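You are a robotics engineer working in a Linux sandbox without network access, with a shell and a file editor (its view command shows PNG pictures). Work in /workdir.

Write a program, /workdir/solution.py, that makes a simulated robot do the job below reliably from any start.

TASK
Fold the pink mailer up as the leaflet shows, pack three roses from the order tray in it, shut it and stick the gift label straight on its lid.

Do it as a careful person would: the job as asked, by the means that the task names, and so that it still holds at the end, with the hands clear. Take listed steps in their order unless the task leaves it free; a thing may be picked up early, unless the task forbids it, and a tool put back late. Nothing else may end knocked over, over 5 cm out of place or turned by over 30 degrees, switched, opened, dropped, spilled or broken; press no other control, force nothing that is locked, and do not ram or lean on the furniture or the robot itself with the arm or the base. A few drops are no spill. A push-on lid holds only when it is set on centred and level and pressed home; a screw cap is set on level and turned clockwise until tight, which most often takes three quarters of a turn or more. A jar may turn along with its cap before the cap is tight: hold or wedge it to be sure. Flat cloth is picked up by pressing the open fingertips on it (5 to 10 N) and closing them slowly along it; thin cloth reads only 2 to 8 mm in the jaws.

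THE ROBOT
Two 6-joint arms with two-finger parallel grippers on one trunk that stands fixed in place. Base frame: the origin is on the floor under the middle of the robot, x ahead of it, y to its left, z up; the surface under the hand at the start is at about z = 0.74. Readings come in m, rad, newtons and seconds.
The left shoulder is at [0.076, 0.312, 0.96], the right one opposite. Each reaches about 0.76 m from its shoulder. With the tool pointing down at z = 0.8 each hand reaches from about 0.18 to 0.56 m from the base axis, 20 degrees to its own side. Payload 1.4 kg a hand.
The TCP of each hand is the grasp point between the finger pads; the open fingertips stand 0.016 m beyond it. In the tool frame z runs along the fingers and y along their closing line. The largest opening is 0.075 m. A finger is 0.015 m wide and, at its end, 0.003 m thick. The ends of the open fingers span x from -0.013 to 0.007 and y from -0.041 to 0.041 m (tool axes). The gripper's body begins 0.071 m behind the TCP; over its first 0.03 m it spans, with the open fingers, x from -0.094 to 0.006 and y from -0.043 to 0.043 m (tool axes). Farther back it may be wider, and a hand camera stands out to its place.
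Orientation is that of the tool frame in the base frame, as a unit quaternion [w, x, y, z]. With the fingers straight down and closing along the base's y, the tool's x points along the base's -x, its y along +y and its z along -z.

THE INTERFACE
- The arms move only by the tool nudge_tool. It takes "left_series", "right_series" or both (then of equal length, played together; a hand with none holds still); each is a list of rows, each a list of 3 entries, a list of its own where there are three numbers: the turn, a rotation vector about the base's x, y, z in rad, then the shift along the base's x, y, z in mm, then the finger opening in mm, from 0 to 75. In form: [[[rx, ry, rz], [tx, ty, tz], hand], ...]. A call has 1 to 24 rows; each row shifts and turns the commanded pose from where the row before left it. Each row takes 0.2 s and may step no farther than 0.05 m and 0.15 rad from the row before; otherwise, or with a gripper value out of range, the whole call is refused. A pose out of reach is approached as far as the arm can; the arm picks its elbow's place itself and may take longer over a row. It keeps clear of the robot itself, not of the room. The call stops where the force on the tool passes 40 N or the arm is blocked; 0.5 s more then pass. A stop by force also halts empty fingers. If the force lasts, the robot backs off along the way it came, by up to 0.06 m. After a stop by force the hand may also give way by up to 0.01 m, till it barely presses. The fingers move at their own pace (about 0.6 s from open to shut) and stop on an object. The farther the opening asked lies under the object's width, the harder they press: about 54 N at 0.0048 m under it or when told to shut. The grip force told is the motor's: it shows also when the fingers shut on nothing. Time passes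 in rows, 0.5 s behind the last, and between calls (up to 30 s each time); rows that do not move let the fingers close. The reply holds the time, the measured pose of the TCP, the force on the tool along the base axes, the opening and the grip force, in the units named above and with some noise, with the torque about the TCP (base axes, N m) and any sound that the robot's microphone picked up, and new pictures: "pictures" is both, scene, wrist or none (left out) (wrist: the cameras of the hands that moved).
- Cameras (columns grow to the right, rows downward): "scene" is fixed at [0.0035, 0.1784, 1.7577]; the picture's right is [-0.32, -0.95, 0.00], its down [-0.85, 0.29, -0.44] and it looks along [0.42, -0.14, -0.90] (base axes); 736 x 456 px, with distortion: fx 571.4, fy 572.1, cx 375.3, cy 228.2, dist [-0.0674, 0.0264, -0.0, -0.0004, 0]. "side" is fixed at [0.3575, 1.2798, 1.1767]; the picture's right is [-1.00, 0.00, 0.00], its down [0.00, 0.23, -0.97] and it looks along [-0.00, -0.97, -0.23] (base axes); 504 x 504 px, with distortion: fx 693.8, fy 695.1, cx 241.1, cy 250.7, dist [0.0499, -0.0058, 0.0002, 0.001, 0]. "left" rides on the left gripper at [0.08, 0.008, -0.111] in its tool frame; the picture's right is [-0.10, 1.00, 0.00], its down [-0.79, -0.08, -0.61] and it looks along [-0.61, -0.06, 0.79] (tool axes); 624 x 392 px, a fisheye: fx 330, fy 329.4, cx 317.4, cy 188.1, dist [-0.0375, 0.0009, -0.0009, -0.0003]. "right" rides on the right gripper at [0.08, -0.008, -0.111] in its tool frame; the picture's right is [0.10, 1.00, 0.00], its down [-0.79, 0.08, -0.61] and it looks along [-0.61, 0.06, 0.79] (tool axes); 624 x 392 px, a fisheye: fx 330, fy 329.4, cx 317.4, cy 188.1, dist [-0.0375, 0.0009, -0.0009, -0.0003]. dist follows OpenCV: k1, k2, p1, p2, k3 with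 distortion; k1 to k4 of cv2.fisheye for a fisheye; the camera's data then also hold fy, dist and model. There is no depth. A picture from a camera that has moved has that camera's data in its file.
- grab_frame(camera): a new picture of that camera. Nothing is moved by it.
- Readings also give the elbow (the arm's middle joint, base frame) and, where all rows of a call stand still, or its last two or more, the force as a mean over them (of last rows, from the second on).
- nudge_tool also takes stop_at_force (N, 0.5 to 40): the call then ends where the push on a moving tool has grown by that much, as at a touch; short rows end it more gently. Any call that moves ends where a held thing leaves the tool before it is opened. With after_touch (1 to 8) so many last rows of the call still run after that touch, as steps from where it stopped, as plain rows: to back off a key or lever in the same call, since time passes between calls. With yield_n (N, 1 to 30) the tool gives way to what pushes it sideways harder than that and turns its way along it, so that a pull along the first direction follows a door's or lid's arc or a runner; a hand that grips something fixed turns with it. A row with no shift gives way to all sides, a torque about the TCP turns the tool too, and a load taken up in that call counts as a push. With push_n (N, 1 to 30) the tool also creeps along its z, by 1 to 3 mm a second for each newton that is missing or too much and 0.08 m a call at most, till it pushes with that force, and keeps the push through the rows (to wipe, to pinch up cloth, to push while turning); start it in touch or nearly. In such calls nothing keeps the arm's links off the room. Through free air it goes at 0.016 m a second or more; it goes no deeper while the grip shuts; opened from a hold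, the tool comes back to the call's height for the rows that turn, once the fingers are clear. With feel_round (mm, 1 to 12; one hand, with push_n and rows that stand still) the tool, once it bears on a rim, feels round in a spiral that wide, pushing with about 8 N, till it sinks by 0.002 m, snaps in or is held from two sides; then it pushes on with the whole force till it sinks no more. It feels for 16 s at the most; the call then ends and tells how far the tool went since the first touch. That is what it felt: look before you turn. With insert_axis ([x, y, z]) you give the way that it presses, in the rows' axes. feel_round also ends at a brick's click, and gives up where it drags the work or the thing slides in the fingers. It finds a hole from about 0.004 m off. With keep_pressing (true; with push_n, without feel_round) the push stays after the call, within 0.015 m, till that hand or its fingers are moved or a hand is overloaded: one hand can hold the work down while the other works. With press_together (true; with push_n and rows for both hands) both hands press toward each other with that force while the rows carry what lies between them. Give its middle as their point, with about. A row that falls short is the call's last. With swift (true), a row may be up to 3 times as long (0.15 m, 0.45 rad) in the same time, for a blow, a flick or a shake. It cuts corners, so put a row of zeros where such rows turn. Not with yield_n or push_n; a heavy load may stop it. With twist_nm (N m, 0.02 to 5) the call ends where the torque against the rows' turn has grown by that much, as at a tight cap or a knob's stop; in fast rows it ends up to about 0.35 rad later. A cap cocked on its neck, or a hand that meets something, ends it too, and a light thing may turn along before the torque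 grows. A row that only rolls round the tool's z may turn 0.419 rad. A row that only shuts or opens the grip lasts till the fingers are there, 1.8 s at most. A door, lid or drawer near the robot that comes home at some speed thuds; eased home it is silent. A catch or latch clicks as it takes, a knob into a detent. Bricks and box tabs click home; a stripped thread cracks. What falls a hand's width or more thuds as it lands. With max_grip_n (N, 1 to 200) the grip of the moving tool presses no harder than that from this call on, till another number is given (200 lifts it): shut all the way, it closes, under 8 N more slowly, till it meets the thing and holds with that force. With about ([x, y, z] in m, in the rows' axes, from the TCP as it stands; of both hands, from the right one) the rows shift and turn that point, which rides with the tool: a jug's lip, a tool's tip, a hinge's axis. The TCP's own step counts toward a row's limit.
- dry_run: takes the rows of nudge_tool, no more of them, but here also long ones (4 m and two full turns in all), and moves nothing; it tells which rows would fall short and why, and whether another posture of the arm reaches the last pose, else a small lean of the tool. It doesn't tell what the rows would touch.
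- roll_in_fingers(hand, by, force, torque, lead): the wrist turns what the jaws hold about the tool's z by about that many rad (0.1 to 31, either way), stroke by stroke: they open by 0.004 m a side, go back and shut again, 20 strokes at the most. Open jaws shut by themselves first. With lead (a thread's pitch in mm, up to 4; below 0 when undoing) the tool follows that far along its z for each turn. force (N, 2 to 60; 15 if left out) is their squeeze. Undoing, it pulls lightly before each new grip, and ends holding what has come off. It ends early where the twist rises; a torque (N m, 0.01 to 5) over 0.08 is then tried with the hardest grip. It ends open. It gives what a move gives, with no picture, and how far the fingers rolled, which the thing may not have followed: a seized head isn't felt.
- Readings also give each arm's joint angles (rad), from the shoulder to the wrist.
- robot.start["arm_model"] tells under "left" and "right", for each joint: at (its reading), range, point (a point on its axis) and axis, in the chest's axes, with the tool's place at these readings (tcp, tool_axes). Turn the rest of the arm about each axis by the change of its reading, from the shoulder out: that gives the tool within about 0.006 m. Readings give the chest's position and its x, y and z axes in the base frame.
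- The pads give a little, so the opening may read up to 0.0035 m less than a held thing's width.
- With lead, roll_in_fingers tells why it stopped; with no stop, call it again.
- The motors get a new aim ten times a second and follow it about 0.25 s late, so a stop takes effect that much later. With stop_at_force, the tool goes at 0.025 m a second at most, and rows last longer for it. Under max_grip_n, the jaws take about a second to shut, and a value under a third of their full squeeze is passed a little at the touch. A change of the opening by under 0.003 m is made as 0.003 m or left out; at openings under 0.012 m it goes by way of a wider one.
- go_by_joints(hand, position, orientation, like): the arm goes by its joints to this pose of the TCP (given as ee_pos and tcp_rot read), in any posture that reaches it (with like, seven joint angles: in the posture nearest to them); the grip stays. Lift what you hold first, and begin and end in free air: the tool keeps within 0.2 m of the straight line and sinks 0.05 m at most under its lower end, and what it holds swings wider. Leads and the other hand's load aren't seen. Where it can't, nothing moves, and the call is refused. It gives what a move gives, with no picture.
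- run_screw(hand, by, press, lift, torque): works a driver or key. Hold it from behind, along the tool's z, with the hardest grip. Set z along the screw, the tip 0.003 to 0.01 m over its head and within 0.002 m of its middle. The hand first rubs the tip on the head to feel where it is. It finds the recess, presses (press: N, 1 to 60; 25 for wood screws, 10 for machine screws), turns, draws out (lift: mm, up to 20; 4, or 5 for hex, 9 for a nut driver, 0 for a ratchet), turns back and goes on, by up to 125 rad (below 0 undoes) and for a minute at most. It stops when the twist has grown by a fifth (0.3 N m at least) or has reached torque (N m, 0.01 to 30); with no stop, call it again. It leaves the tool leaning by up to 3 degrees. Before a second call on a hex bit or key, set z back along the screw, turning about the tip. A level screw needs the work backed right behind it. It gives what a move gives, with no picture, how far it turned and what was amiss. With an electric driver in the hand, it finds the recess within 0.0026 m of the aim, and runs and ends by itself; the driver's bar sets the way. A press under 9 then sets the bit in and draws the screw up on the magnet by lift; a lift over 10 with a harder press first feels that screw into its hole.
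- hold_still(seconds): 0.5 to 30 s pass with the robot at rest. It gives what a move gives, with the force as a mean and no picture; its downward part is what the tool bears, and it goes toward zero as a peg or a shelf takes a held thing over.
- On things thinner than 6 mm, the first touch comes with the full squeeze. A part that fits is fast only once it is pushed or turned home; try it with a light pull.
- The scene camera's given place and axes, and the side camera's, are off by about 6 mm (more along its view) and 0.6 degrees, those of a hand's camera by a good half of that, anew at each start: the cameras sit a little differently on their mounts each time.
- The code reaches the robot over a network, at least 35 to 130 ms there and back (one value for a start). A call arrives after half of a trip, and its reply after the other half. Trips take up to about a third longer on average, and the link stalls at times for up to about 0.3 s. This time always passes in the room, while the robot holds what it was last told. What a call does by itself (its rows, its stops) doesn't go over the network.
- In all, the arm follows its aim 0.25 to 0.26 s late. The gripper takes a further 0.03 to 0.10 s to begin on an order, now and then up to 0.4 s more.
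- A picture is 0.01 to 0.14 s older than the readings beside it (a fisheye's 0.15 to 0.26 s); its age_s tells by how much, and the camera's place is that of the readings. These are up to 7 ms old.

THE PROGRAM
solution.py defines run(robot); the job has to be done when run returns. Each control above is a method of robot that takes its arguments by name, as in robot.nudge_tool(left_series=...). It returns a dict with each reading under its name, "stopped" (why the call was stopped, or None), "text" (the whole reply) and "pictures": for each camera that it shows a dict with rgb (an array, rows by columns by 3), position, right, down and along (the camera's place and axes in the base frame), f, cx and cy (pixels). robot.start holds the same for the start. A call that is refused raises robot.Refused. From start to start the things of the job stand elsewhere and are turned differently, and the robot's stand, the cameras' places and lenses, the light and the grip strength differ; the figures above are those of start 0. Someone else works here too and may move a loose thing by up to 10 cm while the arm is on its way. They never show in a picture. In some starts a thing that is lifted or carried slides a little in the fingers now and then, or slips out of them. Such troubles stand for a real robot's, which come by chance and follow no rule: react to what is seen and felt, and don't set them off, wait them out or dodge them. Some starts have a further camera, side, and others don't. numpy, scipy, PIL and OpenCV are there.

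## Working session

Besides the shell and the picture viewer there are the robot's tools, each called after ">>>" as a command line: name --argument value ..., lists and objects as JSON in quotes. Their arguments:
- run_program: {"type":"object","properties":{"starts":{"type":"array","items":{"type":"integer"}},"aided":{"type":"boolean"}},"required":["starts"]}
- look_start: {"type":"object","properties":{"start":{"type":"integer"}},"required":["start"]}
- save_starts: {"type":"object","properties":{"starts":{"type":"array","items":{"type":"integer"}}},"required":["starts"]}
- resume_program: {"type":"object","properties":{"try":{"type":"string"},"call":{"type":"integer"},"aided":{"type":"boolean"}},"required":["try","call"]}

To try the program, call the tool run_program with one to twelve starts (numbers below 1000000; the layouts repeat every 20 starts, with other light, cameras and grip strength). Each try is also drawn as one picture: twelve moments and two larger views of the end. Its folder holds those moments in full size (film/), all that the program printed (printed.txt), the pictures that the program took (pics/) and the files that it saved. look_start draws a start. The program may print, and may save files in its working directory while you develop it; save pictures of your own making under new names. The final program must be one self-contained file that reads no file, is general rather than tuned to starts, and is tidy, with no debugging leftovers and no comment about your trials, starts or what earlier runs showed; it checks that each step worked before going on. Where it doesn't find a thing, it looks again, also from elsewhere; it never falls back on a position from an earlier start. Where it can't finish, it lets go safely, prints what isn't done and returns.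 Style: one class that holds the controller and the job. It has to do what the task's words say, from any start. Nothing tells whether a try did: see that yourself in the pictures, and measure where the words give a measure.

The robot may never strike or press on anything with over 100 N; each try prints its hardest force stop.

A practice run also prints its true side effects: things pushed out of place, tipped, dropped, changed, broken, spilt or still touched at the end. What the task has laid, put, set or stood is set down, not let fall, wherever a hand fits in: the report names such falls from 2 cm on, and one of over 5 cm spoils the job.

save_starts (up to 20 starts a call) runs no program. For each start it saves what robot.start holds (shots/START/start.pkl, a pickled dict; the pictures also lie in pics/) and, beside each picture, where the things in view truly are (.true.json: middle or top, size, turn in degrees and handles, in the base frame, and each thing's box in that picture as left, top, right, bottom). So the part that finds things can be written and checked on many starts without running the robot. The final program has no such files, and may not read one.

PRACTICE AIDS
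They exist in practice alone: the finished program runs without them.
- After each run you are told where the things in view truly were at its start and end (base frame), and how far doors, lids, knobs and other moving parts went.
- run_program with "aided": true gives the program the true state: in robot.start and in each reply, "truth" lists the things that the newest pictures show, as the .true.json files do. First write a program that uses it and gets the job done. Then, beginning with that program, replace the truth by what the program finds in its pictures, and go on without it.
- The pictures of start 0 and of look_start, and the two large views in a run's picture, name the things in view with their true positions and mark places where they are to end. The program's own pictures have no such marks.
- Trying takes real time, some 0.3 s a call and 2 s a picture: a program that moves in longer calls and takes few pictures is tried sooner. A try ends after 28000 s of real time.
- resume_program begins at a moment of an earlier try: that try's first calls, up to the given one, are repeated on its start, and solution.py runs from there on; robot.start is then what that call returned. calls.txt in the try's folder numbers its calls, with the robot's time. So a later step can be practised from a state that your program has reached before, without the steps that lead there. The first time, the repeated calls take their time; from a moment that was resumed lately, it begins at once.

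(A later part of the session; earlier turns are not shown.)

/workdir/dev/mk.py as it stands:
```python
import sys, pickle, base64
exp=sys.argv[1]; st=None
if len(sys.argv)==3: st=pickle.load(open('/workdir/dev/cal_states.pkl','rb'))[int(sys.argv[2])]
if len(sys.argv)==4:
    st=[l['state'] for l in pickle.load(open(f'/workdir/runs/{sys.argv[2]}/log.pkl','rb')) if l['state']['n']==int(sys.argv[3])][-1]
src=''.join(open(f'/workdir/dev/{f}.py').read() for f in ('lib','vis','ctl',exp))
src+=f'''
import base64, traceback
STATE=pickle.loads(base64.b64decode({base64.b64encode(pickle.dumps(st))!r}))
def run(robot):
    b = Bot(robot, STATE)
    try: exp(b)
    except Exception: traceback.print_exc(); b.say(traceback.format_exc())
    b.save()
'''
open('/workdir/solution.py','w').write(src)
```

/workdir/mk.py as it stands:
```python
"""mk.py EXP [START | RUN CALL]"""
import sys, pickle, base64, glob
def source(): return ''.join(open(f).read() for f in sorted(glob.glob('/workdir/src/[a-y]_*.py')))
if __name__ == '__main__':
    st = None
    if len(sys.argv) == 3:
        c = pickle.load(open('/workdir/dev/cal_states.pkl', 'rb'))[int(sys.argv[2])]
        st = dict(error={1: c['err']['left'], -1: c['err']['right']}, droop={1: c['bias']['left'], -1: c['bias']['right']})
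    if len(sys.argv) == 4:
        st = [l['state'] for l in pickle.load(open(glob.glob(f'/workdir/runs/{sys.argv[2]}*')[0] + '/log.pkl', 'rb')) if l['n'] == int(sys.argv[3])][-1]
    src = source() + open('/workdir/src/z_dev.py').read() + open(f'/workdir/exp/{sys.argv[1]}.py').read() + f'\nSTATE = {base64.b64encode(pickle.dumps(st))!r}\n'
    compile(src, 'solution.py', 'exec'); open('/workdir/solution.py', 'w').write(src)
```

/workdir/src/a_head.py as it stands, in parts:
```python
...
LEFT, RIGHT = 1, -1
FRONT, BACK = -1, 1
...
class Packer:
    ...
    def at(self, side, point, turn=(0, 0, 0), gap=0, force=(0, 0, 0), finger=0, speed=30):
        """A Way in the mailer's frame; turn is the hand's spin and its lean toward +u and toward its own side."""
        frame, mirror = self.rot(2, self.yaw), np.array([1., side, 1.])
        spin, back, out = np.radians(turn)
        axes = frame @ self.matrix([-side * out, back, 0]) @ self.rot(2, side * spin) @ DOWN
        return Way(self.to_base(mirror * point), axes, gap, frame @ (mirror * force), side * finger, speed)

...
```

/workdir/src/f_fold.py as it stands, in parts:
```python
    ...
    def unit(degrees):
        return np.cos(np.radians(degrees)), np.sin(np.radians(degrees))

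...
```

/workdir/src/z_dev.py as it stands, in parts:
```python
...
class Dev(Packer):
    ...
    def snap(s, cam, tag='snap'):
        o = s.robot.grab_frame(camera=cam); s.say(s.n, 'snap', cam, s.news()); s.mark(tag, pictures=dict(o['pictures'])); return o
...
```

```bash
cd /workdir && cat src/a_head.py
```

```text
"""Folds the pink mailer, packs three roses in it, shuts it and sticks the gift label on its lid.

Poses of the robot are in metres in the base frame. Places on the mailer are in millimetres in its own frame:
u toward the lid, v to the left, z up from the table. Angles of creases and of the hands are in degrees.
A hand's side is +1 (left) or -1 (right); its moves are written for the left hand and mirrored for the right.
"""
from collections import namedtuple
from itertools import product

import cv2
import numpy as np
from scipy.optimize import least_squares
from scipy.spatial.transform import Rotation

LEFT, RIGHT = 1, -1
FRONT, BACK = -1, 1
NAME = {LEFT: 'left', RIGHT: 'right'}
TABLE = 0.74

# The arm: joint ranges, motor stiffness, give behind the encoders, and the tool and camera on the wrist.
DOWN = np.diag([-1., 1., -1.])
TOOL = np.array([0.044, 0., 0.1663])
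JOINT_LOW = np.array([-2.5, -1.535, 0.45, -1.535, -1.535, -2.059])
JOINT_HIGH = np.array([2.5, 2.059, 3.054, 1.535, 1.535, 2.059])
STIFFNESS = np.array([80., 80., 80., 10., 10., 10.])
GIVE = np.array([.0005, .0006, .0006, .004, .005, .004])
# Errors of the readings (usual value, spread): joint offsets, camera mount, sag, backlash, gains, stand.
ERROR = np.r_[np.zeros(18), -3.8e-3, -1.8e-3, -.7e-3, -1.2e-3, -1e-3, -1.4e-3, np.zeros(5), -.005, np.zeros(5)]
ERROR_SPREAD = np.r_[.01, .02, .02, .04, .025, .025, [.003] * 3, [.005] * 3, 1e-5, .002, .002, .01, .02, 1e-5,
                     [.001] * 6, [.004] * 6, [.007] * 3, .02, .02]
# The hand as balls (x, y, height over the fingertips, radius; mm): one finger, with its pad at y = 0, and the rest.
FINGER = np.vstack([np.linspace((3, 1.5, 2, 2), (-7, 13, 66, 13), 8), np.linspace((-3, 1.5, 2, 2), (-38, 8, 42, 8), 7),
                    [(-55, 10, 55, 10), (-76, 13, 70, 13)]])
HAND = np.array([*product((-81, -56, -32, -7), (-30, 0, 30), (88,), (13,)), *product((-44,), (0,), (125, 155, 190), (32,)),
                 (85, 0, 130, 21), (50, 0, 135, 12), (20, 0, 135, 12)])
TRUNK = (np.array([-0.1, 0., 0.4]), 0., np.array([0.26, 0.45, 0.445]))

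# The mailer's panels: the panel it hangs on, the way it points when flat, and its crease's distance that way.
CREASES = {('wall', FRONT): ('base', (-1, 0), 54.), ('wall', BACK): ('base', (1, 0), 54.),
           'lid': (('wall', BACK), (1, 0), 111.3), 'tuck': ('lid', (1, 0), 215.5)}
for _side in (LEFT, RIGHT):
    CREASES.update({('ear', FRONT, _side): (('wall', FRONT), (0, _side), 85.),
                    ('ear', BACK, _side): (('wall', BACK), (0, _side), 85.),
                    ('outer', _side): ('base', (0, _side), 88.3),
                    ('top', _side): (('outer', _side), (0, _side), 145.3),
                    ('inner', _side): (('top', _side), (0, _side), 152.1),
                    ('wing', _side): ('lid', (0, _side), 76.4)})
# Their outlines on the flat blank: the left halves of the middle panels, and the panels on the left.
HALVES = {'base': [(-54, 88.3), (54, 88.3)], ('wall', BACK): [(54, 85), (111.3, 85)],
          ('wall', FRONT): [(-101, 4), (-110.7, 11), (-110.7, 85), (-54, 85)], 'lid': [(111.3, 76.4), (215.5, 76.4)],
          'tuck': [(215.5, 73), (247, 72), (256, 69), (263, 62), (266.5, 52)]}
OUTLINE = {panel: np.array(half + [(u, -v) for u, v in half[::-1]]) for panel, half in HALVES.items()}
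for _side in (LEFT, RIGHT):
    _ear = [(56.5, 85), (60, 134.5), (92, 134.5), (107, 110), (109, 85)]
    for _panel, _corners in {('ear', BACK): _ear, ('ear', FRONT): [(-u, v) for u, v in _ear[::-1]],
                             ('outer',): [(-55, 88.3), (-55, 145.3), (55, 145.3), (55, 88.3)],
                             ('top',): [(-51, 145.3), (-51, 152.1), (51, 152.1), (51, 145.3)],
                             ('inner',): [(-51, 152.1), (-48.5, 207), (48.5, 207), (51, 152.1)],
                             ('wing',): [(113, 76.4), (121, 96), (136, 111), (158, 125), (192, 125), (207, 76.4)]}.items():
        OUTLINE[(*_panel, _side)] = np.array(_corners[::_side]) * [1., _side]

# A point of a hand's path: where the fingertip is, the tool's axes, the opening, the force that it exerts,
# which fingertip is meant (+1 or -1 along the tool's y, 0 for their middle), and the mm per row on the way there.
Way = namedtuple('Way', 'point axes gap force finger speed')


class Packer:
    """The controller and the job."""

    class Failed(Exception):
        """A step could not be done."""

    def __init__(self, robot):
        self.robot = robot
        self.reply = robot.start
        self.error = {side: ERROR.copy() for side in NAME}
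        self.droop = {side: np.zeros(6) for side in NAME}
        self.command, self.aim, self.heading, self.way, self.opening = {}, {}, {}, {}, {}
        for side in NAME:
            self.opening[side] = self.gap(side)
            self.resync(side)
        self.origin, self.yaw = np.array([0., 0., TABLE]), 0.
        self.fold = dict.fromkeys(CREASES, 0.)
        self.springback = 19.

    # ------------------------------------------------------------------ kinematics

    @staticmethod
    def rot(axis, angle):
        """Rotation by angle (rad) about the axis of that index."""
        c, s = np.cos(angle), np.sin(angle)
        return np.array([[[1, 0, 0], [0, c, -s], [0, s, c]], [[c, 0, s], [0, 1, 0], [-s, 0, c]],
                         [[c, -s, 0], [s, c, 0], [0, 0, 1]]][axis])

    @staticmethod
    def matrix(vector):
        return cv2.Rodrigues(np.array(vector, float))[0]

    @staticmethod
    def vector(matrix):
        return Rotation.from_matrix(matrix).as_rotvec()

    @staticmethod
    def shoulder(side):
        return np.array([0.06, 0.3 * side, 0.96])

    def chain(self, side, q):
        """The TCP, the tool's axes, and each joint's axis and a point on it."""
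        turn = self.rot(2, q[0])
        pitch = turn @ self.rot(1, q[1] + q[2] + q[3] - np.pi)
        upper = self.shoulder(side) + turn @ [0.02, 0, 0]
        elbow = upper + turn @ self.rot(1, q[1]) @ [0, 0, 0.264]
        fore = elbow + turn @ self.rot(1, q[1] + q[2] - np.pi / 2) @ [0.245, 0, 0.06]
        wrist = fore - 0.074 * pitch[:, 2]
        axes = pitch @ self.rot(0, q[4]) @ self.rot(2, q[5]) @ DOWN
        return (wrist + axes @ TOOL, axes, np.array([[0, 0, 1], *[turn[:, 1]] * 3, pitch[:, 0], -axes[:, 2]]),
                np.array([self.shoulder(side), upper, elbow, fore, wrist, wrist]))

    def solve(self, side, tcp, axes):
        """Joint angles for poses of the TCP (any leading dimensions); a stretched elbow where out of reach."""
        wrist = tcp - axes @ TOOL - self.shoulder(side)
        turn = np.arctan2(wrist[..., 1], wrist[..., 0])
        c, s = np.cos(turn)[..., None], np.sin(turn)[..., None]
        m = axes @ DOWN
        ahead, across = c * m[..., 0, :] + s * m[..., 1, :], c * m[..., 1, :] - s * m[..., 0, :]
        pitch = np.arctan2(ahead[..., 2], m[..., 2, 2])
        x = np.hypot(wrist[..., 0], wrist[..., 1]) - 0.02 + 0.074 * np.sin(pitch)
        z = wrist[..., 2] + 0.074 * np.cos(pitch)
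        upper, fore = 0.264, np.hypot(0.245, 0.06)
        bend = np.arccos(np.clip((x * x + z * z - upper ** 2 - fore ** 2) / (2 * upper * fore), -1, 1))
        lift = np.arctan2(x, z) - np.arctan2(fore * np.sin(bend), upper + fore * np.cos(bend))
        elbow = bend + np.arctan2(0.06, 0.245)
        return np.stack([turn, lift, elbow, pitch + np.pi - lift - elbow, -np.arcsin(np.clip(across[..., 2], -1, 1)),
                         np.arctan2(across[..., 0], across[..., 1])], -1)

    def jacobian(self, side, q):
        tcp, _, axis, point = self.chain(side, q)
        return np.hstack([np.cross(axis, tcp - point), axis]).T

    def weight(self, side, q):
        """Torque of the arm's weight about each joint."""
        _, axes, axis, p = self.chain(side, q)
        middle = np.array([p[0], (p[1] + p[2]) / 2, (p[2] + p[3]) / 2, 0.2 * p[3] + 0.8 * p[4], p[4],
                           p[4] + axes @ [0.01, 0, 0.08]])
        mass = np.array([0, 1.47, 0.98, 0.47, 0.4, 0.6])[:, None]
        lever = np.cumsum((mass * middle)[::-1], 0)[::-1] - np.cumsum(mass[::-1], 0)[::-1] * p
        return 9.81 * (axis[:, 1] * lever[:, 0] - axis[:, 0] * lever[:, 1])

    def friction(self, side, q):
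        """How far each moving joint trails its command."""
        return np.array([.005, .012 + .0008 * abs(self.weight(side, q)[1]), .0145, .01, .01, .009])

    def true_tool(self, side, q, heading, error):
        """Where the tool truly is at these readings."""
        q = (q + error[:6] + error[12:18] * self.weight(side, q) + error[18:24] * heading
             + error[24:30] * (q - [0, .7, 1.3, 1.1, 0, 0]))
        tcp, axes = self.chain(side, q)[:2]
        tilt = self.rot(0, error[33]) @ self.rot(1, error[34])
        return tilt @ (tcp - self.shoulder(side)) + self.shoulder(side) + error[30:33], tilt @ axes

    def true_camera(self, side, q, heading, error):
        tcp, axes = self.true_tool(side, q, heading, error)
        mount = self.rot(2, np.pi / 2 + 0.0982 * side) @ self.rot(0, -0.6593)
        return tcp + axes @ (error[6:9] + [0.08, 0.008 * side, -0.1107]), axes @ self.matrix(error[9:12]) @ mount

    def joints_for(self, side, tcp, axes, heading):
        """The readings at which the tool truly has this pose."""
        ask, ask_axes = tcp, axes
        for _ in range(3):
            got, got_axes = self.true_tool(side, self.solve(side, ask, ask_axes), heading, self.error[side])
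            ask, ask_axes = ask + tcp - got, axes @ got_axes.T @ ask_axes
        return self.solve(side, ask, ask_axes)

    # ------------------------------------------------------------------ readings

    def joints(self, side):
        r = self.reply[NAME[side] + '_joint angles']
        return np.array([-side * r[0], r[1], r[3], r[4], side * (r[5] - np.pi / 2), side * r[6]])

    def gap(self, side):
        return self.reply[NAME[side] + '_finger_gap'] * 1000

    def strain(self, side):
        """The joint angles less what the load bends them by, and where each joint stands in its play."""
        q = self.joints(side)
        lag = self.solve(side, *self.command[side]) - q - self.droop[side]
        friction = 1.2 * self.friction(side, q)
        heading = np.clip(lag / friction, -1, 1)
        return q - (lag - heading * friction) * STIFFNESS * GIVE, heading

    def tool(self, side):
        return self.true_tool(side, *self.strain(side), self.error[side])

    def tip(self, side):
        """Where the working fingertip is, in the mailer's frame."""
        tcp, axes = self.tool(side)
        return self.to_mailer(tcp + axes @ [0, self.way[side].finger * self.gap(side) / 2000, 0.016])

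    def to_base(self, point):
        return self.origin + np.asarray(point, float) @ self.rot(2, self.yaw).T / 1000

    def to_mailer(self, point):
        return (point - self.origin) @ self.rot(2, self.yaw) * 1000

    # ------------------------------------------------------------------ motion

    def at(self, side, point, turn=(0, 0, 0), gap=0, force=(0, 0, 0), finger=0, speed=30):
        """A Way in the mailer's frame; turn is the hand's spin and its lean toward +u and toward its own side."""
        frame, mirror = self.rot(2, self.yaw), np.array([1., side, 1.])
        spin, back, out = np.radians(turn)
        axes = frame @ self.matrix([-side * out, back, 0]) @ self.rot(2, side * spin) @ DOWN
        return Way(self.to_base(mirror * point), axes, gap, frame @ (mirror * force), side * finger, speed)

    def resync(self, side):
        """Takes the measured pose as the commanded one, as the robot does at the start and after a stop."""
        q = self.joints(side)
        self.command[side] = (np.array(self.reply[NAME[side] + '_ee_pos']), self.chain(side, q)[1])
        self.aim[side], self.heading[side] = q, np.zeros(6)
        self.restart_path(side)

    def restart_path(self, side):
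        tcp, axes = self.true_tool(side, self.aim[side], self.heading[side], self.error[side])
        self.way[side] = Way(tcp + 0.016 * axes[:, 2], axes, self.opening[side], np.zeros(3), 0, 30)

    def between(self, a, b, share):
        point, gap, force, finger = (x + (y - x) * share for x, y in
                                     ((a.point, b.point), (a.gap, b.gap), (a.force, b.force), (a.finger, b.finger)))
        return Way(point, self.matrix(self.vector(b.axes @ a.axes.T) * share) @ a.axes, gap, force, finger, b.speed)

    def row_count(self, a, b):
        turn = np.linalg.norm(self.vector(b.axes @ a.axes.T))
        return int(np.ceil(max(np.linalg.norm(b.point - a.point) * 1000 / b.speed, turn / min(0.13, 0.015 * b.speed),
                               np.linalg.norm(b.force - a.force) / 3, 0.1)))

    def sample(self, paths):
        """Cuts the hands' paths into rows that are played together, easing into the last point."""
        steps, last = [], dict(self.way)
        legs = max(map(len, paths.values()))
        for k in range(legs):
            goal = {side: path[min(k, len(path) - 1)] for side, path in paths.items()}
            count = max(self.row_count(last[side], goal[side]) for side in paths)
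            shares = np.arange(1., count + 1)
            if k == legs - 1 and count > 1 and max(way.speed for way in goal.values()) > 8:
                shares = np.r_[shares[:-1], count - 0.45, count - 0.15, count]
            steps += [{side: self.between(last[side], goal[side], share / count) for side in paths}
                      for share in shares]
            last = goal
        return steps

    def drive(self, side, way, state, final):
        """The command that puts the soft arm on this Way: led by the joints' friction and by the force asked."""
        aim, heading, _, opening, _ = state
        if abs(way.gap - opening) >= 3 and (way.gap >= 12 or way.gap == 0 or final):
            opening = way.gap
        arm = way.axes @ [0, way.finger * way.gap / 2000, 0.016]
        q = self.joints_for(side, way.point - arm, way.axes, heading)
        new_heading = np.clip(heading + (q - aim) / 0.002, -1, 1)
        q = q - self.error[side][18:24] * (new_heading - heading)
        torque = self.jacobian(side, q).T @ np.r_[way.force, np.cross(arm, way.force)]
        lead = self.droop[side] + new_heading * self.friction(side, q) + torque * (1 / STIFFNESS + GIVE)
        command = self.chain(side, np.clip(q + lead, JOINT_LOW + 0.01, JOINT_HIGH - 0.01))[:2]
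        return q, new_heading, command, opening, way

    def rows_for(self, steps):
        """The rows of nudge_tool for these steps, with the step's number and the hands' state after each row."""
        state = {side: (self.aim[side], self.heading[side], self.command[side], self.opening[side], self.way[side])
                 for side in steps[0]}
        rows = []
        for number, step in enumerate(steps):
            new = {side: self.drive(side, way, state[side], way.gap == steps[-1][side].gap)
                   for side, way in step.items()}
            shift = {side: new[side][2][0] - state[side][2][0] for side in step}
            turn = {side: self.vector(new[side][2][1] @ state[side][2][1].T) for side in step}
            parts = int(np.ceil(max(max(np.linalg.norm(shift[side]) / 0.049, np.linalg.norm(turn[side]) / 0.148, 0.1)
                                    for side in step)))
            for share in np.arange(1, parts + 1) / parts:
                row, after = {}, {}
                for side in step:
                    tcp, axes = state[side][2]
                    command = (tcp + shift[side] * share, self.matrix(turn[side] * share) @ axes)
                    row[side] = [(turn[side] / parts).tolist(), (shift[side] * 1000 / parts).tolist(),
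                                 float(np.clip(new[side][3], 0, 75))]
                    after[side] = (*new[side][:2], command, *new[side][3:])
                rows.append((row, number, after))
            state = new
        return rows

    def move(self, paths, hold=0, **options):
        """Plays the paths ({side: Ways}) together. Tells whether they ran to their ends."""
        steps = self.sample(paths)
        rows = self.rows_for(steps + steps[-1:] * hold)
        for first in range(0, len(rows), 24):
            batch = rows[first:first + 24]
            self.reply = self.robot.nudge_tool(
                **{NAME[side] + '_series': [row[side] for row, _, _ in batch] for side in paths}, **options)
            for side, state in batch[-1][2].items():
                self.aim[side], self.heading[side], self.command[side], self.opening[side], self.way[side] = state
            if self.reply['stopped'] or 'out of reach' in self.reply['text']:
                for side in NAME if self.reply['stopped'] else paths:
                    self.resync(side)
                return False
        return True

    def go(self, side, *ways, **options):
        return self.move({side: list(ways)}, **options)

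    # ------------------------------------------------------------------ the mailer's shape

    def frame(self, panel, fold):
        """Rotation and shift that take a panel from the flat blank to its place at these crease angles."""
        if panel == 'base':
            return np.eye(3), np.zeros(3)
        parent, (u, v), distance = CREASES[panel]
        turn = self.matrix(np.radians(fold[panel]) * np.array([v, -u, 0]))
        pivot = np.array([u * distance, v * distance, 1.5])
        outer_turn, outer_shift = self.frame(parent, fold)
        return outer_turn @ turn, outer_turn @ (pivot - turn @ pivot) + outer_shift

    def spot(self, panel, point, changed=None):
        """Where a point of the flat blank is, with some creases at other angles than now."""
        turn, shift = self.frame(panel, {**self.fold, **(changed or {})})
        return np.asarray(point, float) @ turn.T + shift
```

```bash
cd /workdir && cat src/b_room.py src/f_fold.py src/z_dev.py
```

```text
    # ------------------------------------------------------------------ room to move

    def posture(self, side, way):
        """The joint angles for a Way, and by how many mm (or half degrees) it is within reach."""
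        tcp = way.point - way.axes @ [0, way.finger * way.gap / 2000, 0.016]
        q = self.solve(side, tcp, way.axes)
        miss = np.linalg.norm(self.chain(side, q)[0] - tcp)
        read = q - self.error[side][:6]
        return q, 115 * min((read - JOINT_LOW).min(), (JOINT_HIGH - read).min()) - 1000 * miss

    def balls(self, side, q, gap):
        """Middles and radii of balls that fill the fingers, the hand and the arm, in this order."""
        tcp, axes, axis, point = self.chain(side, q)
        finger = FINGER + [0, gap / 2, 0, 0]
        hand = np.vstack([finger, finger * [1, -1, 1, 1], HAND]) / 1000
        arm = np.vstack([point[4] + 0.065 * axis[4], np.linspace(point[3], point[2], 6)])
        return (np.vstack([tcp + (hand[:, :3] * [1, 1, -1] + [0, 0, 0.016]) @ axes.T, arm]),
                np.r_[hand[:, 3], [0.038] * len(arm)])

    @staticmethod
    def off_block(points, half):
        """Distances of points from a block about the origin; negative inside."""
        beyond = np.abs(points) - half
        return np.linalg.norm(np.maximum(beyond, 0), axis=-1) + np.minimum(beyond.max(-1), 0)

    def off_thing(self, balls, thing):
        middle, yaw, half = thing
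        return 1000 * (self.off_block((balls[0] - middle) @ self.rot(2, yaw), half) - balls[1]).min()

    def off_panel(self, balls, panel, fold):
        turn, shift = self.frame(panel, fold)
        low, high = np.r_[OUTLINE[panel].min(0), 0], np.r_[OUTLINE[panel].max(0), 3]
        points = (self.to_mailer(balls[0]) - shift) @ turn
        return (self.off_block(points - (low + high) / 2, (high - low) / 2) - 1000 * balls[1]).min()

    @staticmethod
    def apart(a, b):
        return 1000 * (np.linalg.norm(a[0][:, None] - b[0], axis=2) - a[1][:, None] - b[1]).min()

    # ------------------------------------------------------------------ paths for folding

    @staticmethod
    def unit(degrees):
        return np.cos(np.radians(degrees)), np.sin(np.radians(degrees))

    def swung(self, way, end, angle):
        """This Way, turned along with the front or back wall."""
        frame = self.rot(2, self.yaw)
        turn, pivot = frame @ self.rot(1, -end * np.radians(angle)) @ frame.T, self.to_base((54 * end, 0, 1.5))
        return way._replace(point=pivot + turn @ (way.point - pivot), axes=turn @ way.axes, force=turn @ way.force)

    @staticmethod
    def eased(way, rise=0., speed=6):
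        """This Way without its force, and higher by so many mm."""
        return way._replace(point=way.point + [0, 0, rise / 1000], force=np.zeros(3), speed=speed)

    def path_press(self, side, u, v, turn, push):
        return [self.at(side, (u, v, 80), turn), self.at(side, (u, v, 14), turn), self.at(side, (u, v, 3), turn, speed=4),
                self.at(side, (u, v, 3), turn, force=(0, 0, -push), speed=4)]

    def release(self, side, rise=90):
        way = self.way[side]
        self.go(side, self.eased(way), self.eased(way, 12), self.eased(way, rise, 25))

    def path_pry_ear(self, side, force=8.5):
        """One fingertip pushes on the cut edge of the flat back ear and takes it up by friction."""
        turn, u = (0, 0, 12), 77

        def edge(angle, push, lift, radius=49.5):
            c, s = self.unit(angle)
            return self.at(side, (u, 85 + radius * c, radius * s), turn, 50,
                           (0, -push * c - lift * s, lift * c - push * s), 1, 4)
        return [self.at(side, (u, 142, 70), turn, 50, finger=1), self.at(side, (u, 142, 12), turn, 50, finger=1),
                edge(0, 0, -2, 57), *(edge(0, force * share, -2) for share in (.12, .25, .45, .6, .8, 1, 1)),
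                *(edge(angle, np.interp(angle, (20, 50), (force, 6)), min(2, angle / 9)) for angle in range(4, 56, 4)),
                edge(45, 2, 1), self.at(side, (u, 142, 35), turn, 50, finger=1, speed=8)]

    def path_grip_ear(self, side, angle, back=8):
        """The outer finger slides down behind the lifted back ear and stands it up; then the fingers shut on it."""
        def pad(angle, out, depth, gap=40, push=2.5, off=0.):
            (c, s), (co, so) = self.unit(angle), self.unit(out)
            way = self.at(side, (72, 85 + 49.5 * c + 1.5 * s - depth * so + off, 49.5 * s - depth * co),
                          (0, 0, out), gap, (0, -push * s, push * c), 1, 5)
            return way._replace(axes=way.axes @ self.rot(1, np.radians(back)))
        depth = min(20, 49.5 * self.unit(angle)[1] - 1)
        return [pad(angle, 25, depth, push=0, off=8), pad(angle, 25, depth, push=0),
                *(pad(angle + (60 - angle) * share, 25, depth + (28 - depth) * share) for share in (.25, .5, .75, 1)),
                pad(65, 25, 28, 26, 1), pad(65, 25, 28, 14, 1), pad(65, 25, 28, 0, 1, -1.5)]

    def path_flatten_ear(self, side):
        """The shut fingers press the back ear flat again."""
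        def tip(angle, push, off=4):
            point = self.spot(('ear', BACK, LEFT), (78, 118, off), {('ear', BACK, LEFT): angle})
            return self.at(side, point, (0, -20, 0), 0, (0, 0, -push), speed=8)
        return [self.eased(tip(45, 0, 12), 45, 25), tip(45, 0, 12), tip(20, 2), tip(-8, 3), tip(15, 0),
                self.eased(tip(15, 0), 70, 25)]

    def path_turn_lid_over(self, side, start, back=-25):
        """The shut fingers go under the lifted tuck's side, swing the lid right over onto the base and press it."""
        def tip(angle, v=50, push=1., speed=16):
            c, s = self.unit(angle)
            radius, share = np.interp(angle, (85, 130), (180, 92)), np.clip(angle / 100, 0, 1)
            force = np.array([-s, -1.6 * (1 - share), c]) - 0.6 * (85 < angle < 150) * np.array([c, 0, s])
            return self.at(side, (54 + radius * c + 3 * s, v - 25 * share ** 3, 3 + radius * s),
                           (0, back * (1 - share), np.interp(angle, (110, 170), (45, 15))), 0,
                           push * 270 / radius * force, speed=speed)
        return [tip(start + 15, 135, 0, 30), tip(start - 6, 115, 0, 20), tip(start - 6, 65, 0),
                tip(start + 3, 55, 0.6, 6), *(tip(angle) for angle in np.linspace(start + 12, 168, 14)),
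                tip(176, push=3, speed=5)]

    def on_wall(self, side, angle, gap=0, height=25, push=0, tilt=0, speed=12):
        """The Way at which the fingers straddle the front wall; the base may be tilted about the back crease."""
        way = self.at(side, (-54, 30 + 0.7 * height, height), (-90, 0, 35), gap, speed=speed)
        way, (c, s) = self.swung(way, FRONT, angle - 90), self.unit(tilt)
        return way._replace(point=way.point + self.to_base((108 - 108 * c, 0, 108 * s)) - self.origin,
                            force=np.array([0., 0., -push]))

    def on_lid(self, side, angle, v=40, radius=135, push=0., speed=10):
        """The Way at which the shut fingers touch the inside of the lid, in line with the back wall."""
        c, s = self.unit(angle)
        return self.at(side, (54 + radius * c - 5 * s, v, radius * s + 5 * c), (0, -35 + (90 - angle) / 4, 35),
                       force=(push * s, 0, -push * c), speed=speed)

    def path_fold_ear(self, side, end, goal=165):
        """The shut fingers push a standing wall's ear round its crease, toward the wall's inner face."""
        ear = ('ear', end, LEFT)
        turns = {BACK: [(0, 0, 50), (30, 0, 50), (45, -15, 40), (55, -30, 30), (58, -40, 20)],
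                 FRONT: [(20, 5, 35), (25, 0, 45), (30, -10, 45), (45, -10, 42), (50, -5, 40)]}[end]

        def tip(angle, push=1.5, radius=37, speed=8):
            turn = [np.interp(angle, (-15, 45, 90, 125, 160), column) for column in np.transpose(turns)]
            point, ahead = self.spot(ear, [(80 * end, 85 + radius, -4), (80 * end, 85 + radius, -3)], {ear: angle})
            return self.at(side, point, turn, 0, (ahead - point) * push, speed=speed)
        return [self.eased(tip(-15, 0, 90), 60, 30), tip(-18, 0, 70, 20), tip(-25, 0, speed=15),
                *(tip(angle) for angle in np.linspace(0, goal, 10)), tip(goal, 3), tip(goal, 3),
                tip(goal * .75, 0), tip(goal * .45, 0), tip(goal * .3, 0, 60), self.eased(tip(goal * .3, 0, 90), 60, 25)]

    def path_pry_side(self, side, force=7.5):
        """One fingertip pushes on the cut edge of a flat side flap and takes it up by friction."""
        turn = (0, -8, 10)

        def edge(angle, push, lift, off=0.):
            fold = {('outer', LEFT): angle, ('top', LEFT): 0.6 * angle, ('inner', LEFT): min(10, angle / 2)}
            _, v, z = self.spot(('inner', LEFT), (0, 207 + off, 0), fold)
            c, s = self.unit(1.5 * angle)
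            return self.at(side, (0, v, z), turn, 50, (0, -push * c - lift * s, lift * c - push * s), 1, 5)
        return [self.at(side, (0, 215, 90), turn, 50, finger=1), self.at(side, (0, 215, 12), turn, 50, finger=1),
                edge(0, 0, -2, 8), *(edge(0, force * share, -2) for share in (.12, .25, .45, .6, .8, 1, 1)),
                *(edge(angle, force - angle / 15, min(1.6, angle / 7)) for angle in (2, 4, 7, 10, 15, 20, 30, 42)),
                edge(35, 1, 1), edge(25, 0, 0, 20)]

    def path_roll(self, side, back=-20, u=-10):
        """The shut fingers raise a lifted side flap and roll it over; they open, straddle it and pinch it home."""
        def pad(v, z, out, gap, force=(0, 0), speed=6):
            return self.at(side, (u, v, z), (0, back, out), gap, (0, *force), -1, speed)

        def on_flap(angles, radius, out, gap, push, inward=0.):
            fold = {(part, LEFT): angle for part, angle in zip(('outer', 'top', 'inner'), angles)}
            _, v, z = self.spot(('inner', LEFT), (0, 152.1 + radius, -3), fold)
            c, s = self.unit(sum(angles))
            return pad(v, z, out, gap, (-push * s - inward, push * c))
        start = np.array([self.fold[part, side] for part in ('outer', 'top', 'inner')])
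        _, v, z = self.spot(('inner', side), (0, 207 * side, 0)) * [1, side, 1]
        depth = min(18, z - 4)
        path = [pad(v + 16, z + 30, 30, 0, speed=30), pad(v + 12, z - depth, 30, 0, speed=12), pad(v, z - depth, 30, 0)]
        path += [on_flap(start + share * ([80, 35, 10] - start), 42, 30 - 15 * share, 0, 2, 2 - 2 * share)
                 for share in np.linspace(.15, 1, 6)]
        path += [on_flap(angles, 37, out, 56, 5, 1.5) for angles, out in
                 (((88, 35, 12), 13), ((90, 40, 20), 11), ((90, 45, 30), 8), ((90, 50, 40), 5))]
        path += [pad(50, 45, 0, 56, (0, -5), 5), pad(52, 20, 0, 56, (2, -3), 5)]
        path += [pad(85 - gap / 2, 20, 0, gap, (0, -2), 5) for gap in (46, 38, 30, 22, 15, 0)]
        return path

import pickle, base64, traceback, time
np.set_printoptions(precision=3, suppress=True, linewidth=200)
TN = {'front wall': ('wall', FRONT), 'back wall': ('wall', BACK), 'lid': 'lid'}
for _s, _n in NAME.items():
    TN.update({_n + ' front ear': ('ear', FRONT, _s), _n + ' back ear': ('ear', BACK, _s), _n + ' outer wall': ('outer', _s), _n + ' wall top': ('top', _s), _n + ' inner wall': ('inner', _s), _n + ' lid wing': ('wing', _s)})
SHORT = {v: ''.join(w[0] for w in k.split()) for k, v in TN.items()}; SHORT['tuck'] = 'tk'
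class Spy:
    def __init__(s, robot, dev): s.__dict__.update(r=robot, d=dev)
    def __getattr__(s, name):
        f = getattr(s.r, name)
        if name in ('start', 'Refused'): return f
        def call(**kw):
            o = f(**kw); s.d.n += 1; s.d.note(o)
            if name != 'dry_run':
                extra = [l for l in o['text'].split('\n') if not l.startswith(('t:', 'left_', 'right_', 'chest', 'stops so far', 'left joints', 'right joints'))]
                if extra and name != 'grab_frame': s.d.say('   !!', str(extra)[:300])
            return o
        return call
class Dev(Packer):
    def __init__(s, robot, state):
        s.txt = open('log.txt', 'w'); s.n = 0; s.log = []; s.true = {}; s.shown = {}; s.things = {}
        super().__init__(robot); s.robot = Spy(robot, s)
        if state: s.__dict__.update(state)
        s.note(robot.start)
    def say(s, *a): print(*a, file=s.txt, flush=True)
    def note(s, o):
        roses = []
        for t in o.get('truth') or []:
            s.things[t['name']] = t
            if t['name'] == 'rose': roses.append(t)
            if 'now' in t and t['name'].startswith('pink mailer '): s.true[TN.get(t['name'][12:], 'tuck')] = t['now']
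        if roses: s.things['roses'] = roses
        if o.get('truth'): s.last_truth = o['truth']
    def news(s):
        now = {SHORT[k]: round(v) for k, v in s.true.items()}
        m = s.things.get('pink mailer')
        if m: now['box'] = (*np.round(s.to_mailer(np.array(m['centre']))[:2]).astype(int).tolist(), round(m['yaw'] + 90 - np.degrees(s.yaw)), m['tilt'])
        out = ' '.join(f'{k}={v}' for k, v in sorted(now.items()) if s.shown.get(k, 0) != v); s.shown = now
        return out
    def state(s): return pickle.loads(pickle.dumps({k: ({a: tuple(b) for a, b in v.items()} if k == 'way' else v) for k, v in s.__dict__.items() if k not in ('robot', 'reply', 'log', 'txt')}))
    def mark(s, tag, **kw): s.log.append(dict(tag=tag, n=s.n, state=s.state(), reply={k: v for k, v in s.reply.items() if k != 'pictures'}, **kw))
    def move(s, paths, hold=0, tag='', **options):
        ok = super().move(paths, hold, **options); t = s.news()
        for h, p in paths.items():
            tip = s.tip(h); r = lambda x: np.round(x).astype(int).tolist()
            s.say(f"{s.n} {tag} {NAME[h][0]} {r(tip)} d={r(tip - s.to_mailer(p[-1].point))} F={r(np.array(s.reply[NAME[h] + '_contact_force']) @ s.rot(2, s.yaw))} g={s.gap(h):.1f} {t}".replace(', ', ',')); t = ''
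        s.mark(tag); return ok
    def snap(s, cam, tag='snap'):
        o = s.robot.grab_frame(camera=cam); s.say(s.n, 'snap', cam, s.news()); s.mark(tag, pictures=dict(o['pictures'])); return o
    def sync(s):
        T = {t['name']: t for t in s.last_truth}; m = T.get('pink mailer') or s.things['pink mailer']
        K = {'front wall': (-54, 0), 'back wall': (54, 0), 'left outer wall': (0, 88.3), 'right outer wall': (0, -88.3)}
        a = [(0, 0)]; b = [m['centre'][:2]]
        for k, v in K.items():
            if 'pink mailer ' + k in T: a.append(v); b.append(T['pink mailer ' + k]['pivot'][:2])
        a = np.array(a) / 1000 @ [1, 1j]; b = np.array(b) @ [1, 1j]
        y = np.angle(np.sum((b - b.mean()) * np.conj(a - a.mean())) + 0.003 * np.exp(1j * np.radians(m['yaw'] + 90)))
        c = b.mean() - a.mean() * np.exp(1j * y)
        s.origin, s.yaw = np.array([c.real, c.imag, 0.74]), y; s.fold.update(s.true)
def run(robot):
    st = pickle.loads(base64.b64decode(STATE))
    if st and 'way' in st: st['way'] = {k: Way(*v) for k, v in st['way'].items()}
    b = Exp(robot, st)
    if st and 'way' not in st:
        for h in NAME: b.restart_path(h)
    try: b.exp()
    except Exception: b.say(traceback.format_exc())
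    pickle.dump(b.log, open('log.pkl', 'wb'))
```

```bash
cd /workdir && cat exp/x8.py exp/x6.py exp/x7.py off.py; ./lg
```

```text
class Exp(Dev):
    def exp(s):
        s.sync(); h = RIGHT; o = LEFT; W = ('wall', BACK); K = ('ear', BACK, h)
        def go(h, *P, **k):
            if not s.go(h, *P, pictures='wrist', **k): raise RuntimeError
        go(h, s.at(h, (60, 180, 150)))
        go(o, *s.path_press(o, 25, 15, (0, -20, 30), 25))
        P = s.path_pry_ear(h); go(h, *P[:2]); go(h, *P[2:-2], tag='pry'); go(h, *P[-2:], tag='free')
        P = s.path_grip_ear(h, s.true[K]); go(h, *P, hold=3, tag='grip'); g = s.eased(P[-1], speed=12)
        go(h, *[s.swung(g, BACK, a) for a in range(7, 57, 7)], tag='raise')
        g = s.swung(g, BACK, 27); go(h, g, g._replace(gap=40, point=g.point + [0, .015 * h, 0]), s.eased(g._replace(gap=40, point=g.point + [-.02, .03 * h, 0]), 60, 15), tag='off')
        s.sync(); P = s.path_flatten_ear(h); go(h, *P[:4], tag='flat'); go(h, *P[4:], tag='up')
        s.release(o, 40); go(o, *s.path_press(o, 10, 170, (0, -10, 15), 25)); s.sync()
        P = s.path_turn_lid_over(h, s.true[W]); go(h, s.at(h, (150, 160, 150), (0, -20, 30)), *P[:11], tag='sweep'); go(h, *P[11:15], tag='sweep'); s.snap('side'); go(h, *P[15:], hold=5, tag='down'); s.snap('side'); s.snap('left')
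        go(h, *[s.eased(p, 0, 20) for p in P[-2:9:-1]], s.at(h, (75, 50, 170), (0, 0, 45)), s.at(h, (75, 160, 170), (0, 0, 45)), tag='back'); s.snap('side')
        go(h, s.on_lid(h, 115, 160, 170, speed=25), s.on_lid(h, 115, speed=25), tag='front'); s.snap('left')
class Exp(Dev):
    def exp(s):
        h = RIGHT; o = LEFT; W = ('wall', BACK); t = s.true[W]
        s.go(h, s.at(h, (150, 60, 200), (0, -25, 35)), s.on_raised_front(h, t, t, 60, 90, speed=25), s.on_raised_front(h, t, t, 60), tag='straddle')
        s.go(h, s.on_raised_front(h, t, t), hold=4, tag='grip', pictures='wrist'); s.snap('side')
        s.go(h, *[s.on_raised_front(h, t * (1 - x), t + (90 - t) * x, push=3 + 10 * (x == 1)) for x in np.linspace(.1, 1, 10)], tag='down', pictures='wrist'); s.snap('side')
        s.sync()
        for end in (BACK, FRONT):
            P = s.path_fold_ear(o, end)
            s.go(o, P[0]._replace(point=P[0].point + [0, .02, .07]), *P[:2], tag='ear in', pictures='wrist')
            s.go(o, *P[2:8], tag='ear90', pictures='wrist'); s.go(o, *P[8:12], tag='ear160', pictures='wrist'); s.snap('side')
            s.go(o, *P[12:], P[-1]._replace(point=P[-1].point + [0, .04, .07]), tag='ear out', pictures='wrist')
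        s.snap('side'); s.snap('right')
class Exp(Dev):
    def exp(s):
        o = RIGHT; h = LEFT; s.snap('right'); s.sync()
        s.go(o, s.way[o]._replace(force=np.array([0, 0, -6.])))
        P = s.path_roll(h, -15, -8)
        for a, b in ((0, 3), (3, 6), (6, 9), (9, 11), (11, 13), (13, 15), (15, 18), (18, 22)):
            if not s.go(h, *P[a:b], tag='roll%d' % b, pictures='wrist'): return
            s.snap('right')
        s.go(h, P[-1]._replace(gap=40, finger=0), hold=3); s.release(h); s.snap('right')
        s.go(o, s.on_wall(o, FRONT, 90), s.on_wall(o, FRONT, 90, 50), hold=3); s.go(o, s.on_wall(o, FRONT, 90, 50, 100, 80)); s.snap('right'); s.snap('left')
"""offline helpers: from off import *"""
import sys, pickle, json, glob, io
sys.path.insert(0, '/workdir')
import mk
exec(mk.source(), globals())
np.set_printoptions(precision=1, suppress=True, linewidth=200)
class Fake:
    class Refused(Exception): pass
    def __init__(s, n): s.start = pickle.load(open(f'/workdir/shots/{n}/start.pkl', 'rb'))
def bot(x=.35, y=0, yaw=0, n=5):
    b = Packer(Fake(n)); b.origin = np.array([x, y, .74]); b.yaw = np.radians(yaw); return b
def setfold(b, **kw):
    for k in CREASES:
        n = k if isinstance(k, str) else k[0]
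        if n == 'wall': n = 'front' if k[1] == FRONT else 'back'
        if n in kw: b.fold[k] = kw[n]
def chk(b, tag, ways, fold=None, lim=12):
    B = {}; out = tag
    for h, w in ways.items():
        q, m = b.posture(h, w); B[h] = b.balls(h, q, w.gap)
        far = np.linalg.norm(B[h][0] - w.point, axis=1) > 0.008; F = (B[h][0][far], B[h][1][far])
        near = {(k if isinstance(k, str) else k[0] + ''.join('+' if x > 0 else '-' for x in k[1:])): round(d) for k in CREASES if (d := b.off_panel(F, k, {**b.fold, **(fold or {})})) < lim}
        out += f' | {NAME[h][0]} reach={m:.0f} trunk={b.off_thing(B[h], TRUNK):.0f} table={1000 * (F[0][:, 2] - F[1] - .74).min():.0f} q={np.round(np.degrees(q)).astype(int).tolist()} {near}'
    if len(B) == 2: out += f' | apart={b.apart(B[1], B[-1]):.0f}'
    print(out.replace(', ', ',').replace("'", '').replace(': ', ':'))
def score(b, h, w, fold, skip=(), other=None, detail=False, cap=12):
    q, m = b.posture(h, w); B = b.balls(h, q, w.gap)
    far = np.linalg.norm(B[0] - w.point, axis=1) > 0.022; F = (B[0][far], B[1][far])
    d = dict(reach=m - 8, trunk=b.off_thing(B, TRUNK) + 5, table=1000 * (F[0][:, 2] - F[1] - .74).min() - 3)
    if other is not None: d['apart'] = b.apart(B, b.balls(-h, b.posture(-h, other)[0], other.gap))
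    if min(d.values()) < -5 and not detail: return min(d.values())
    for k in CREASES:
        if k not in skip: d[k] = b.off_panel(F, k, {**b.fold, **fold})
    if detail: return {k: round(v) for k, v in d.items() if v < cap}
    return min(cap, min(d.values()))
def search(tag, cases, ref=(0, 0, 0), spins=range(-120, 61, 30), backs=range(-50, 21, 10), outs=range(-10, 61, 10), cap=12):
    """cases: list of f(turn)->(b,h,w,fold,skip,other)"""
    R = []
    for t in product(spins, backs, outs):
        sc = cap
        for c in cases:
            sc = min(sc, score(*c(t), cap=cap))
            if sc < -5: break
        R.append((round(sc), -np.linalg.norm((np.array(t) - ref) * [.5, 1, 1]), t))
    R.sort(reverse=True); print(tag, [(r[0], r[2]) for r in R[:5]], sum(r[0] >= R[0][0] for r in R), [score(*c(R[0][2]), detail=True, cap=cap) for c in cases][:2]); return R[0][2]
/workdir/runs/028_start5
1  r [61,-180,151] d=[1,0,1] F=[-6,0,-1] g=0.0 box=(0,0,0,0)
3  l [11,16,-5] d=[-14,1,-8] F=[1,-1,25] g=0.0 
4  r [77,-144,13] d=[0,-2,1] F=[0,0,1] g=50.5 
6 pry r [76,-115,40] d=[-1,0,1] F=[-2,-5,2] g=50.7 rbe=52
7 free r [76,-141,31] d=[-1,1,-4] F=[5,1,-2] g=50.5 rbe=23
8 grip r [73,-96,22] d=[1,-2,3] F=[-1,0,2] g=2.0 rbe=64
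9 raise r [48,-94,26] d=[-2,0,0] F=[-2,-3,7] g=2.0 bw=55 rbe=65
10 off r [45,-126,84] d=[1,-1,-2] F=[1,2,-2] g=39.4 bw=20 rbe=39
11 flat r [66,-119,6] d=[-11,-1,-2] F=[-6,-1,5] g=0.0 bw=18 rbe=-2
12 up r [73,-116,89] d=[1,0,-1] F=[0,0,-3] g=0.0 rbe=14
13  l [23,16,40] d=[-1,1,-3] F=[-1,0,-2] g=0.0 box=(1,0,0,0)
14  l [3,174,-1] d=[-7,4,-4] F=[4,0,28] g=0.0 
16 sweep r [45,-33,160] d=[-2,-4,-6] F=[5,0,-1] g=0.0 box=(0,0,0,0) bw=91 l=8 lbe=-1 lfe=1
17 sweep r [-5,-29,64] d=[5,-4,-3] F=[2,-1,3] g=0.0 bw=136 l=7 lbe=-2 rbe=0
18 snap side rbe=-1
19 down r [-19,-26,27] d=[18,-1,18] F=[0,-5,23] g=0.0 bw=148 l=45 lbe=-24 rbe=-26
20 snap side lbe=-25
21 snap left bw=149 lbe=-26 rbe=-27
22 back r [76,-160,169] d=[1,0,-1] F=[-5,1,-1] g=0.0 lbe=-11 rbe=-5 tk=-1
23 snap side 
24 front r [-10,-42,116] d=[-3,-2,-4] F=[-4,-2,0] g=0.0 bw=85 l=24
25 snap left 
```

View /workdir/start0/pics/000_scene.png

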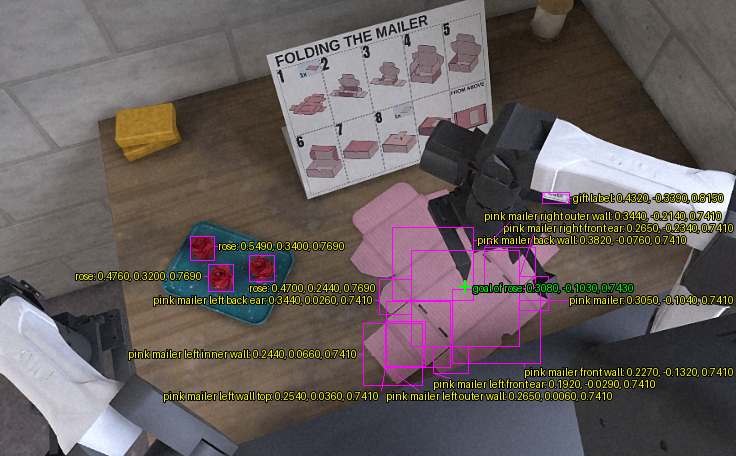

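```bash
cd /workdir && cat > exp/x9.py <<'EOF'
class Exp(Dev):
    def exp(s):
        h = RIGHT; o = LEFT; W = ('wall', BACK)
        def go(h, *P, **k):
            if not s.go(h, *P, pictures='wrist', **k): raise RuntimeError
        def tip(a, r, n, t, speed=6):
            c, sn = s.unit(a)
            return s.at(h, (54 + r * c + 3 * sn, 25, 3 + r * sn), (0, 0, 25), 0, n * np.array([-sn, 0, c]) - t * np.array([c, 0, sn]), speed=speed)
        go(h, tip(130, 80, 3, 3), tip(128, 65, 4, 4), tip(130, 54, 5, 4), tag='slide')
        go(h, tip(138, 54, 7, 1), tip(146, 54, 9, 0), hold=2, tag='press')
        go(h, tip(150, 54, 14, 0), hold=10, tag='press'); s.snap('side')
        go(h, tip(135, 56, 3, 0), tip(110, 75, 0, -2, 12), s.at(h, (70, 40, 120), (0, 0, 45), speed=15), s.at(h, (85, 60, 170), (0, 0, 45)), s.at(h, (85, 160, 170), (0, 0, 45)), tag='back'); s.snap('side'); s.snap('left')
EOF
python3 mk.py x9 028 17
```

```text
(no output)
```

>>> resume_program --try "028_start5" --call 17 --aided true

```text
start 5: the program ran to its end; ended at 71 s after 7 calls; force stops 0; side effects: gift mailer left inner is still touched; picture: runs/029_start5/film.png
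truly, at the start (base frame, m): pink mailer middle [0.375, -0.074, 0.741], turned -93.0 degrees; rose middle [0.431, 0.299, 0.769], turned -173.0 degrees; pink mailer inside top [0.379, -0.075, 0.743], turned -93.0 degrees; rose middle [0.396, 0.232, 0.769], turned 117.0 degrees; rose middle [0.507, 0.288, 0.769], turned -103.0 degrees; gift label middle [0.42, -0.405, 0.815], turned -66.0 degrees; pink mailer front wall middle [0.293, -0.07, 0.741], turned to -0.0 degrees (shut 90.0, open 0.0); pink mailer right front ear middle [0.288, -0.178, 0.741], turned to -0.0 degrees (shut 90.0, open 0.0); pink mailer right outer wall middle [0.369, -0.191, 0.741], turned to 0.0 degrees (shut 90.0, open 0.0); pink mailer right wall top middle [0.367, -0.223, 0.741], turned to -0.0 degrees (shut 90.0, open 0.0); pink mailer right inner wall middle [0.365, -0.254, 0.741], turned to -0.0 degrees (shut 90.0, open 0.0); pink mailer back wall middle [0.458, -0.079, 0.741], turned to -0.0 degrees (shut 90.0, open 0.0); pink mailer right back ear middle [0.45, -0.187, 0.741], turned to 0.0 degrees (shut 90.0, open 0.0); pink mailer left front ear middle [0.3, 0.038, 0.741], turned to -0.0 degrees (shut 90.0, open 0.0); pink mailer left outer wall middle [0.381, 0.043, 0.741], turned to 0.0 degrees (shut 90.0, open 0.0); pink mailer left wall top middle [0.383, 0.074, 0.741], turned to -0.0 degrees (shut 90.0, open 0.0)
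truly, at the end (base frame, m): pink mailer middle [0.375, -0.074, 0.741], turned -93.0 degrees; rose middle [0.431, 0.299, 0.769], turned -173.0 degrees; pink mailer inside top [0.379, -0.074, 0.743], turned -93.0 degrees; rose middle [0.396, 0.232, 0.769], turned 117.0 degrees; rose middle [0.507, 0.288, 0.769], turned -103.0 degrees; gift label middle [0.42, -0.405, 0.815], turned -66.0 degrees; pink mailer left inner wall middle [0.384, 0.106, 0.741], turned to 0.4 degrees (shut 90.0, open 0.0); pink mailer left wall top middle [0.382, 0.075, 0.741], turned to -0.3 degrees (shut 90.0, open 0.0); pink mailer left outer wall middle [0.381, 0.043, 0.742], turned to 0.0 degrees (shut 90.0, open 0.0); pink mailer left back ear middle [0.442, 0.031, 0.768], turned to -11.8 degrees (shut 90.0, open 0.0); pink mailer right lid wing middle [0.433, -0.175, 0.851], turned to 0.0 degrees (shut 90.0, open 0.0); pink mailer left front ear middle [0.299, 0.038, 0.742], turned to 1.4 degrees (shut 90.0, open 0.0); pink mailer left lid wing middle [0.442, 0.021, 0.851], turned to 0.0 degrees (shut 90.0, open 0.0); pink mailer right back ear middle [0.428, -0.185, 0.768], turned to -4.8 degrees (shut 90.0, open 0.0); pink mailer tuck flap middle [0.442, -0.077, 0.928], turned to -0.0 degrees (shut 90.0, open 0.0); order tray middle [0.441, 0.28, 0.746], turned -63.0 degrees
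truly, parts that move: pink mailer front wall turns from 90 (shut) to 0 (open) degrees: -0 at the start, -0 to -0 on the way, 0 at the end; pink mailer right front ear turns from 90 (shut) to 0 (open) degrees: -0 at the start, -0 to -0 on the way, 0 at the end; pink mailer right outer wall turns from 90 (shut) to 0 (open) degrees: 0 at the start, 0 to 0 on the way, 0 at the end; pink mailer right wall top turns from 90 (shut) to 0 (open) degrees: -0 at the start, -0 to -0 on the way, -0 at the end; pink mailer right inner wall turns from 90 (shut) to 0 (open) degrees: -0 at the start, -0 to -0 on the way, -0 at the end; pink mailer back wall turns from 90 (shut) to 0 (open) degrees: -0 at the start, -0 to 149.3 on the way, 149.3 at the end; pink mailer right back ear turns from 90 (shut) to 0 (open) degrees: 0 at the start, -31.3 to 65.1 on the way, -4.8 at the end; pink mailer left front ear turns from 90 (shut) to 0 (open) degrees: -0 at the start, -0 to 3.3 on the way, 1.4 at the end
```

```bash
cd /workdir && ./lg
```

```text
/workdir/runs/029_start5
18 slide r [20,-31,41] d=[-1,-6,-3] F=[-4,-2,7] g=0.0 bw=137 l=2 rbe=-2
19 press r [16,-29,38] d=[5,-4,5] F=[7,-1,8] g=0.0 bw=142 lbe=-11 rbe=-11
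20 press r [9,-31,30] d=[0,-6,0] F=[7,0,11] g=0.0 bw=149 lbe=-29 rbe=-31
21 snap side 
22 back r [86,-161,171] d=[1,-1,1] F=[-5,3,-1] g=0.0 box=(-1,0,0,0) lbe=-12 rbe=-5
23 snap side 
24 snap left 
```

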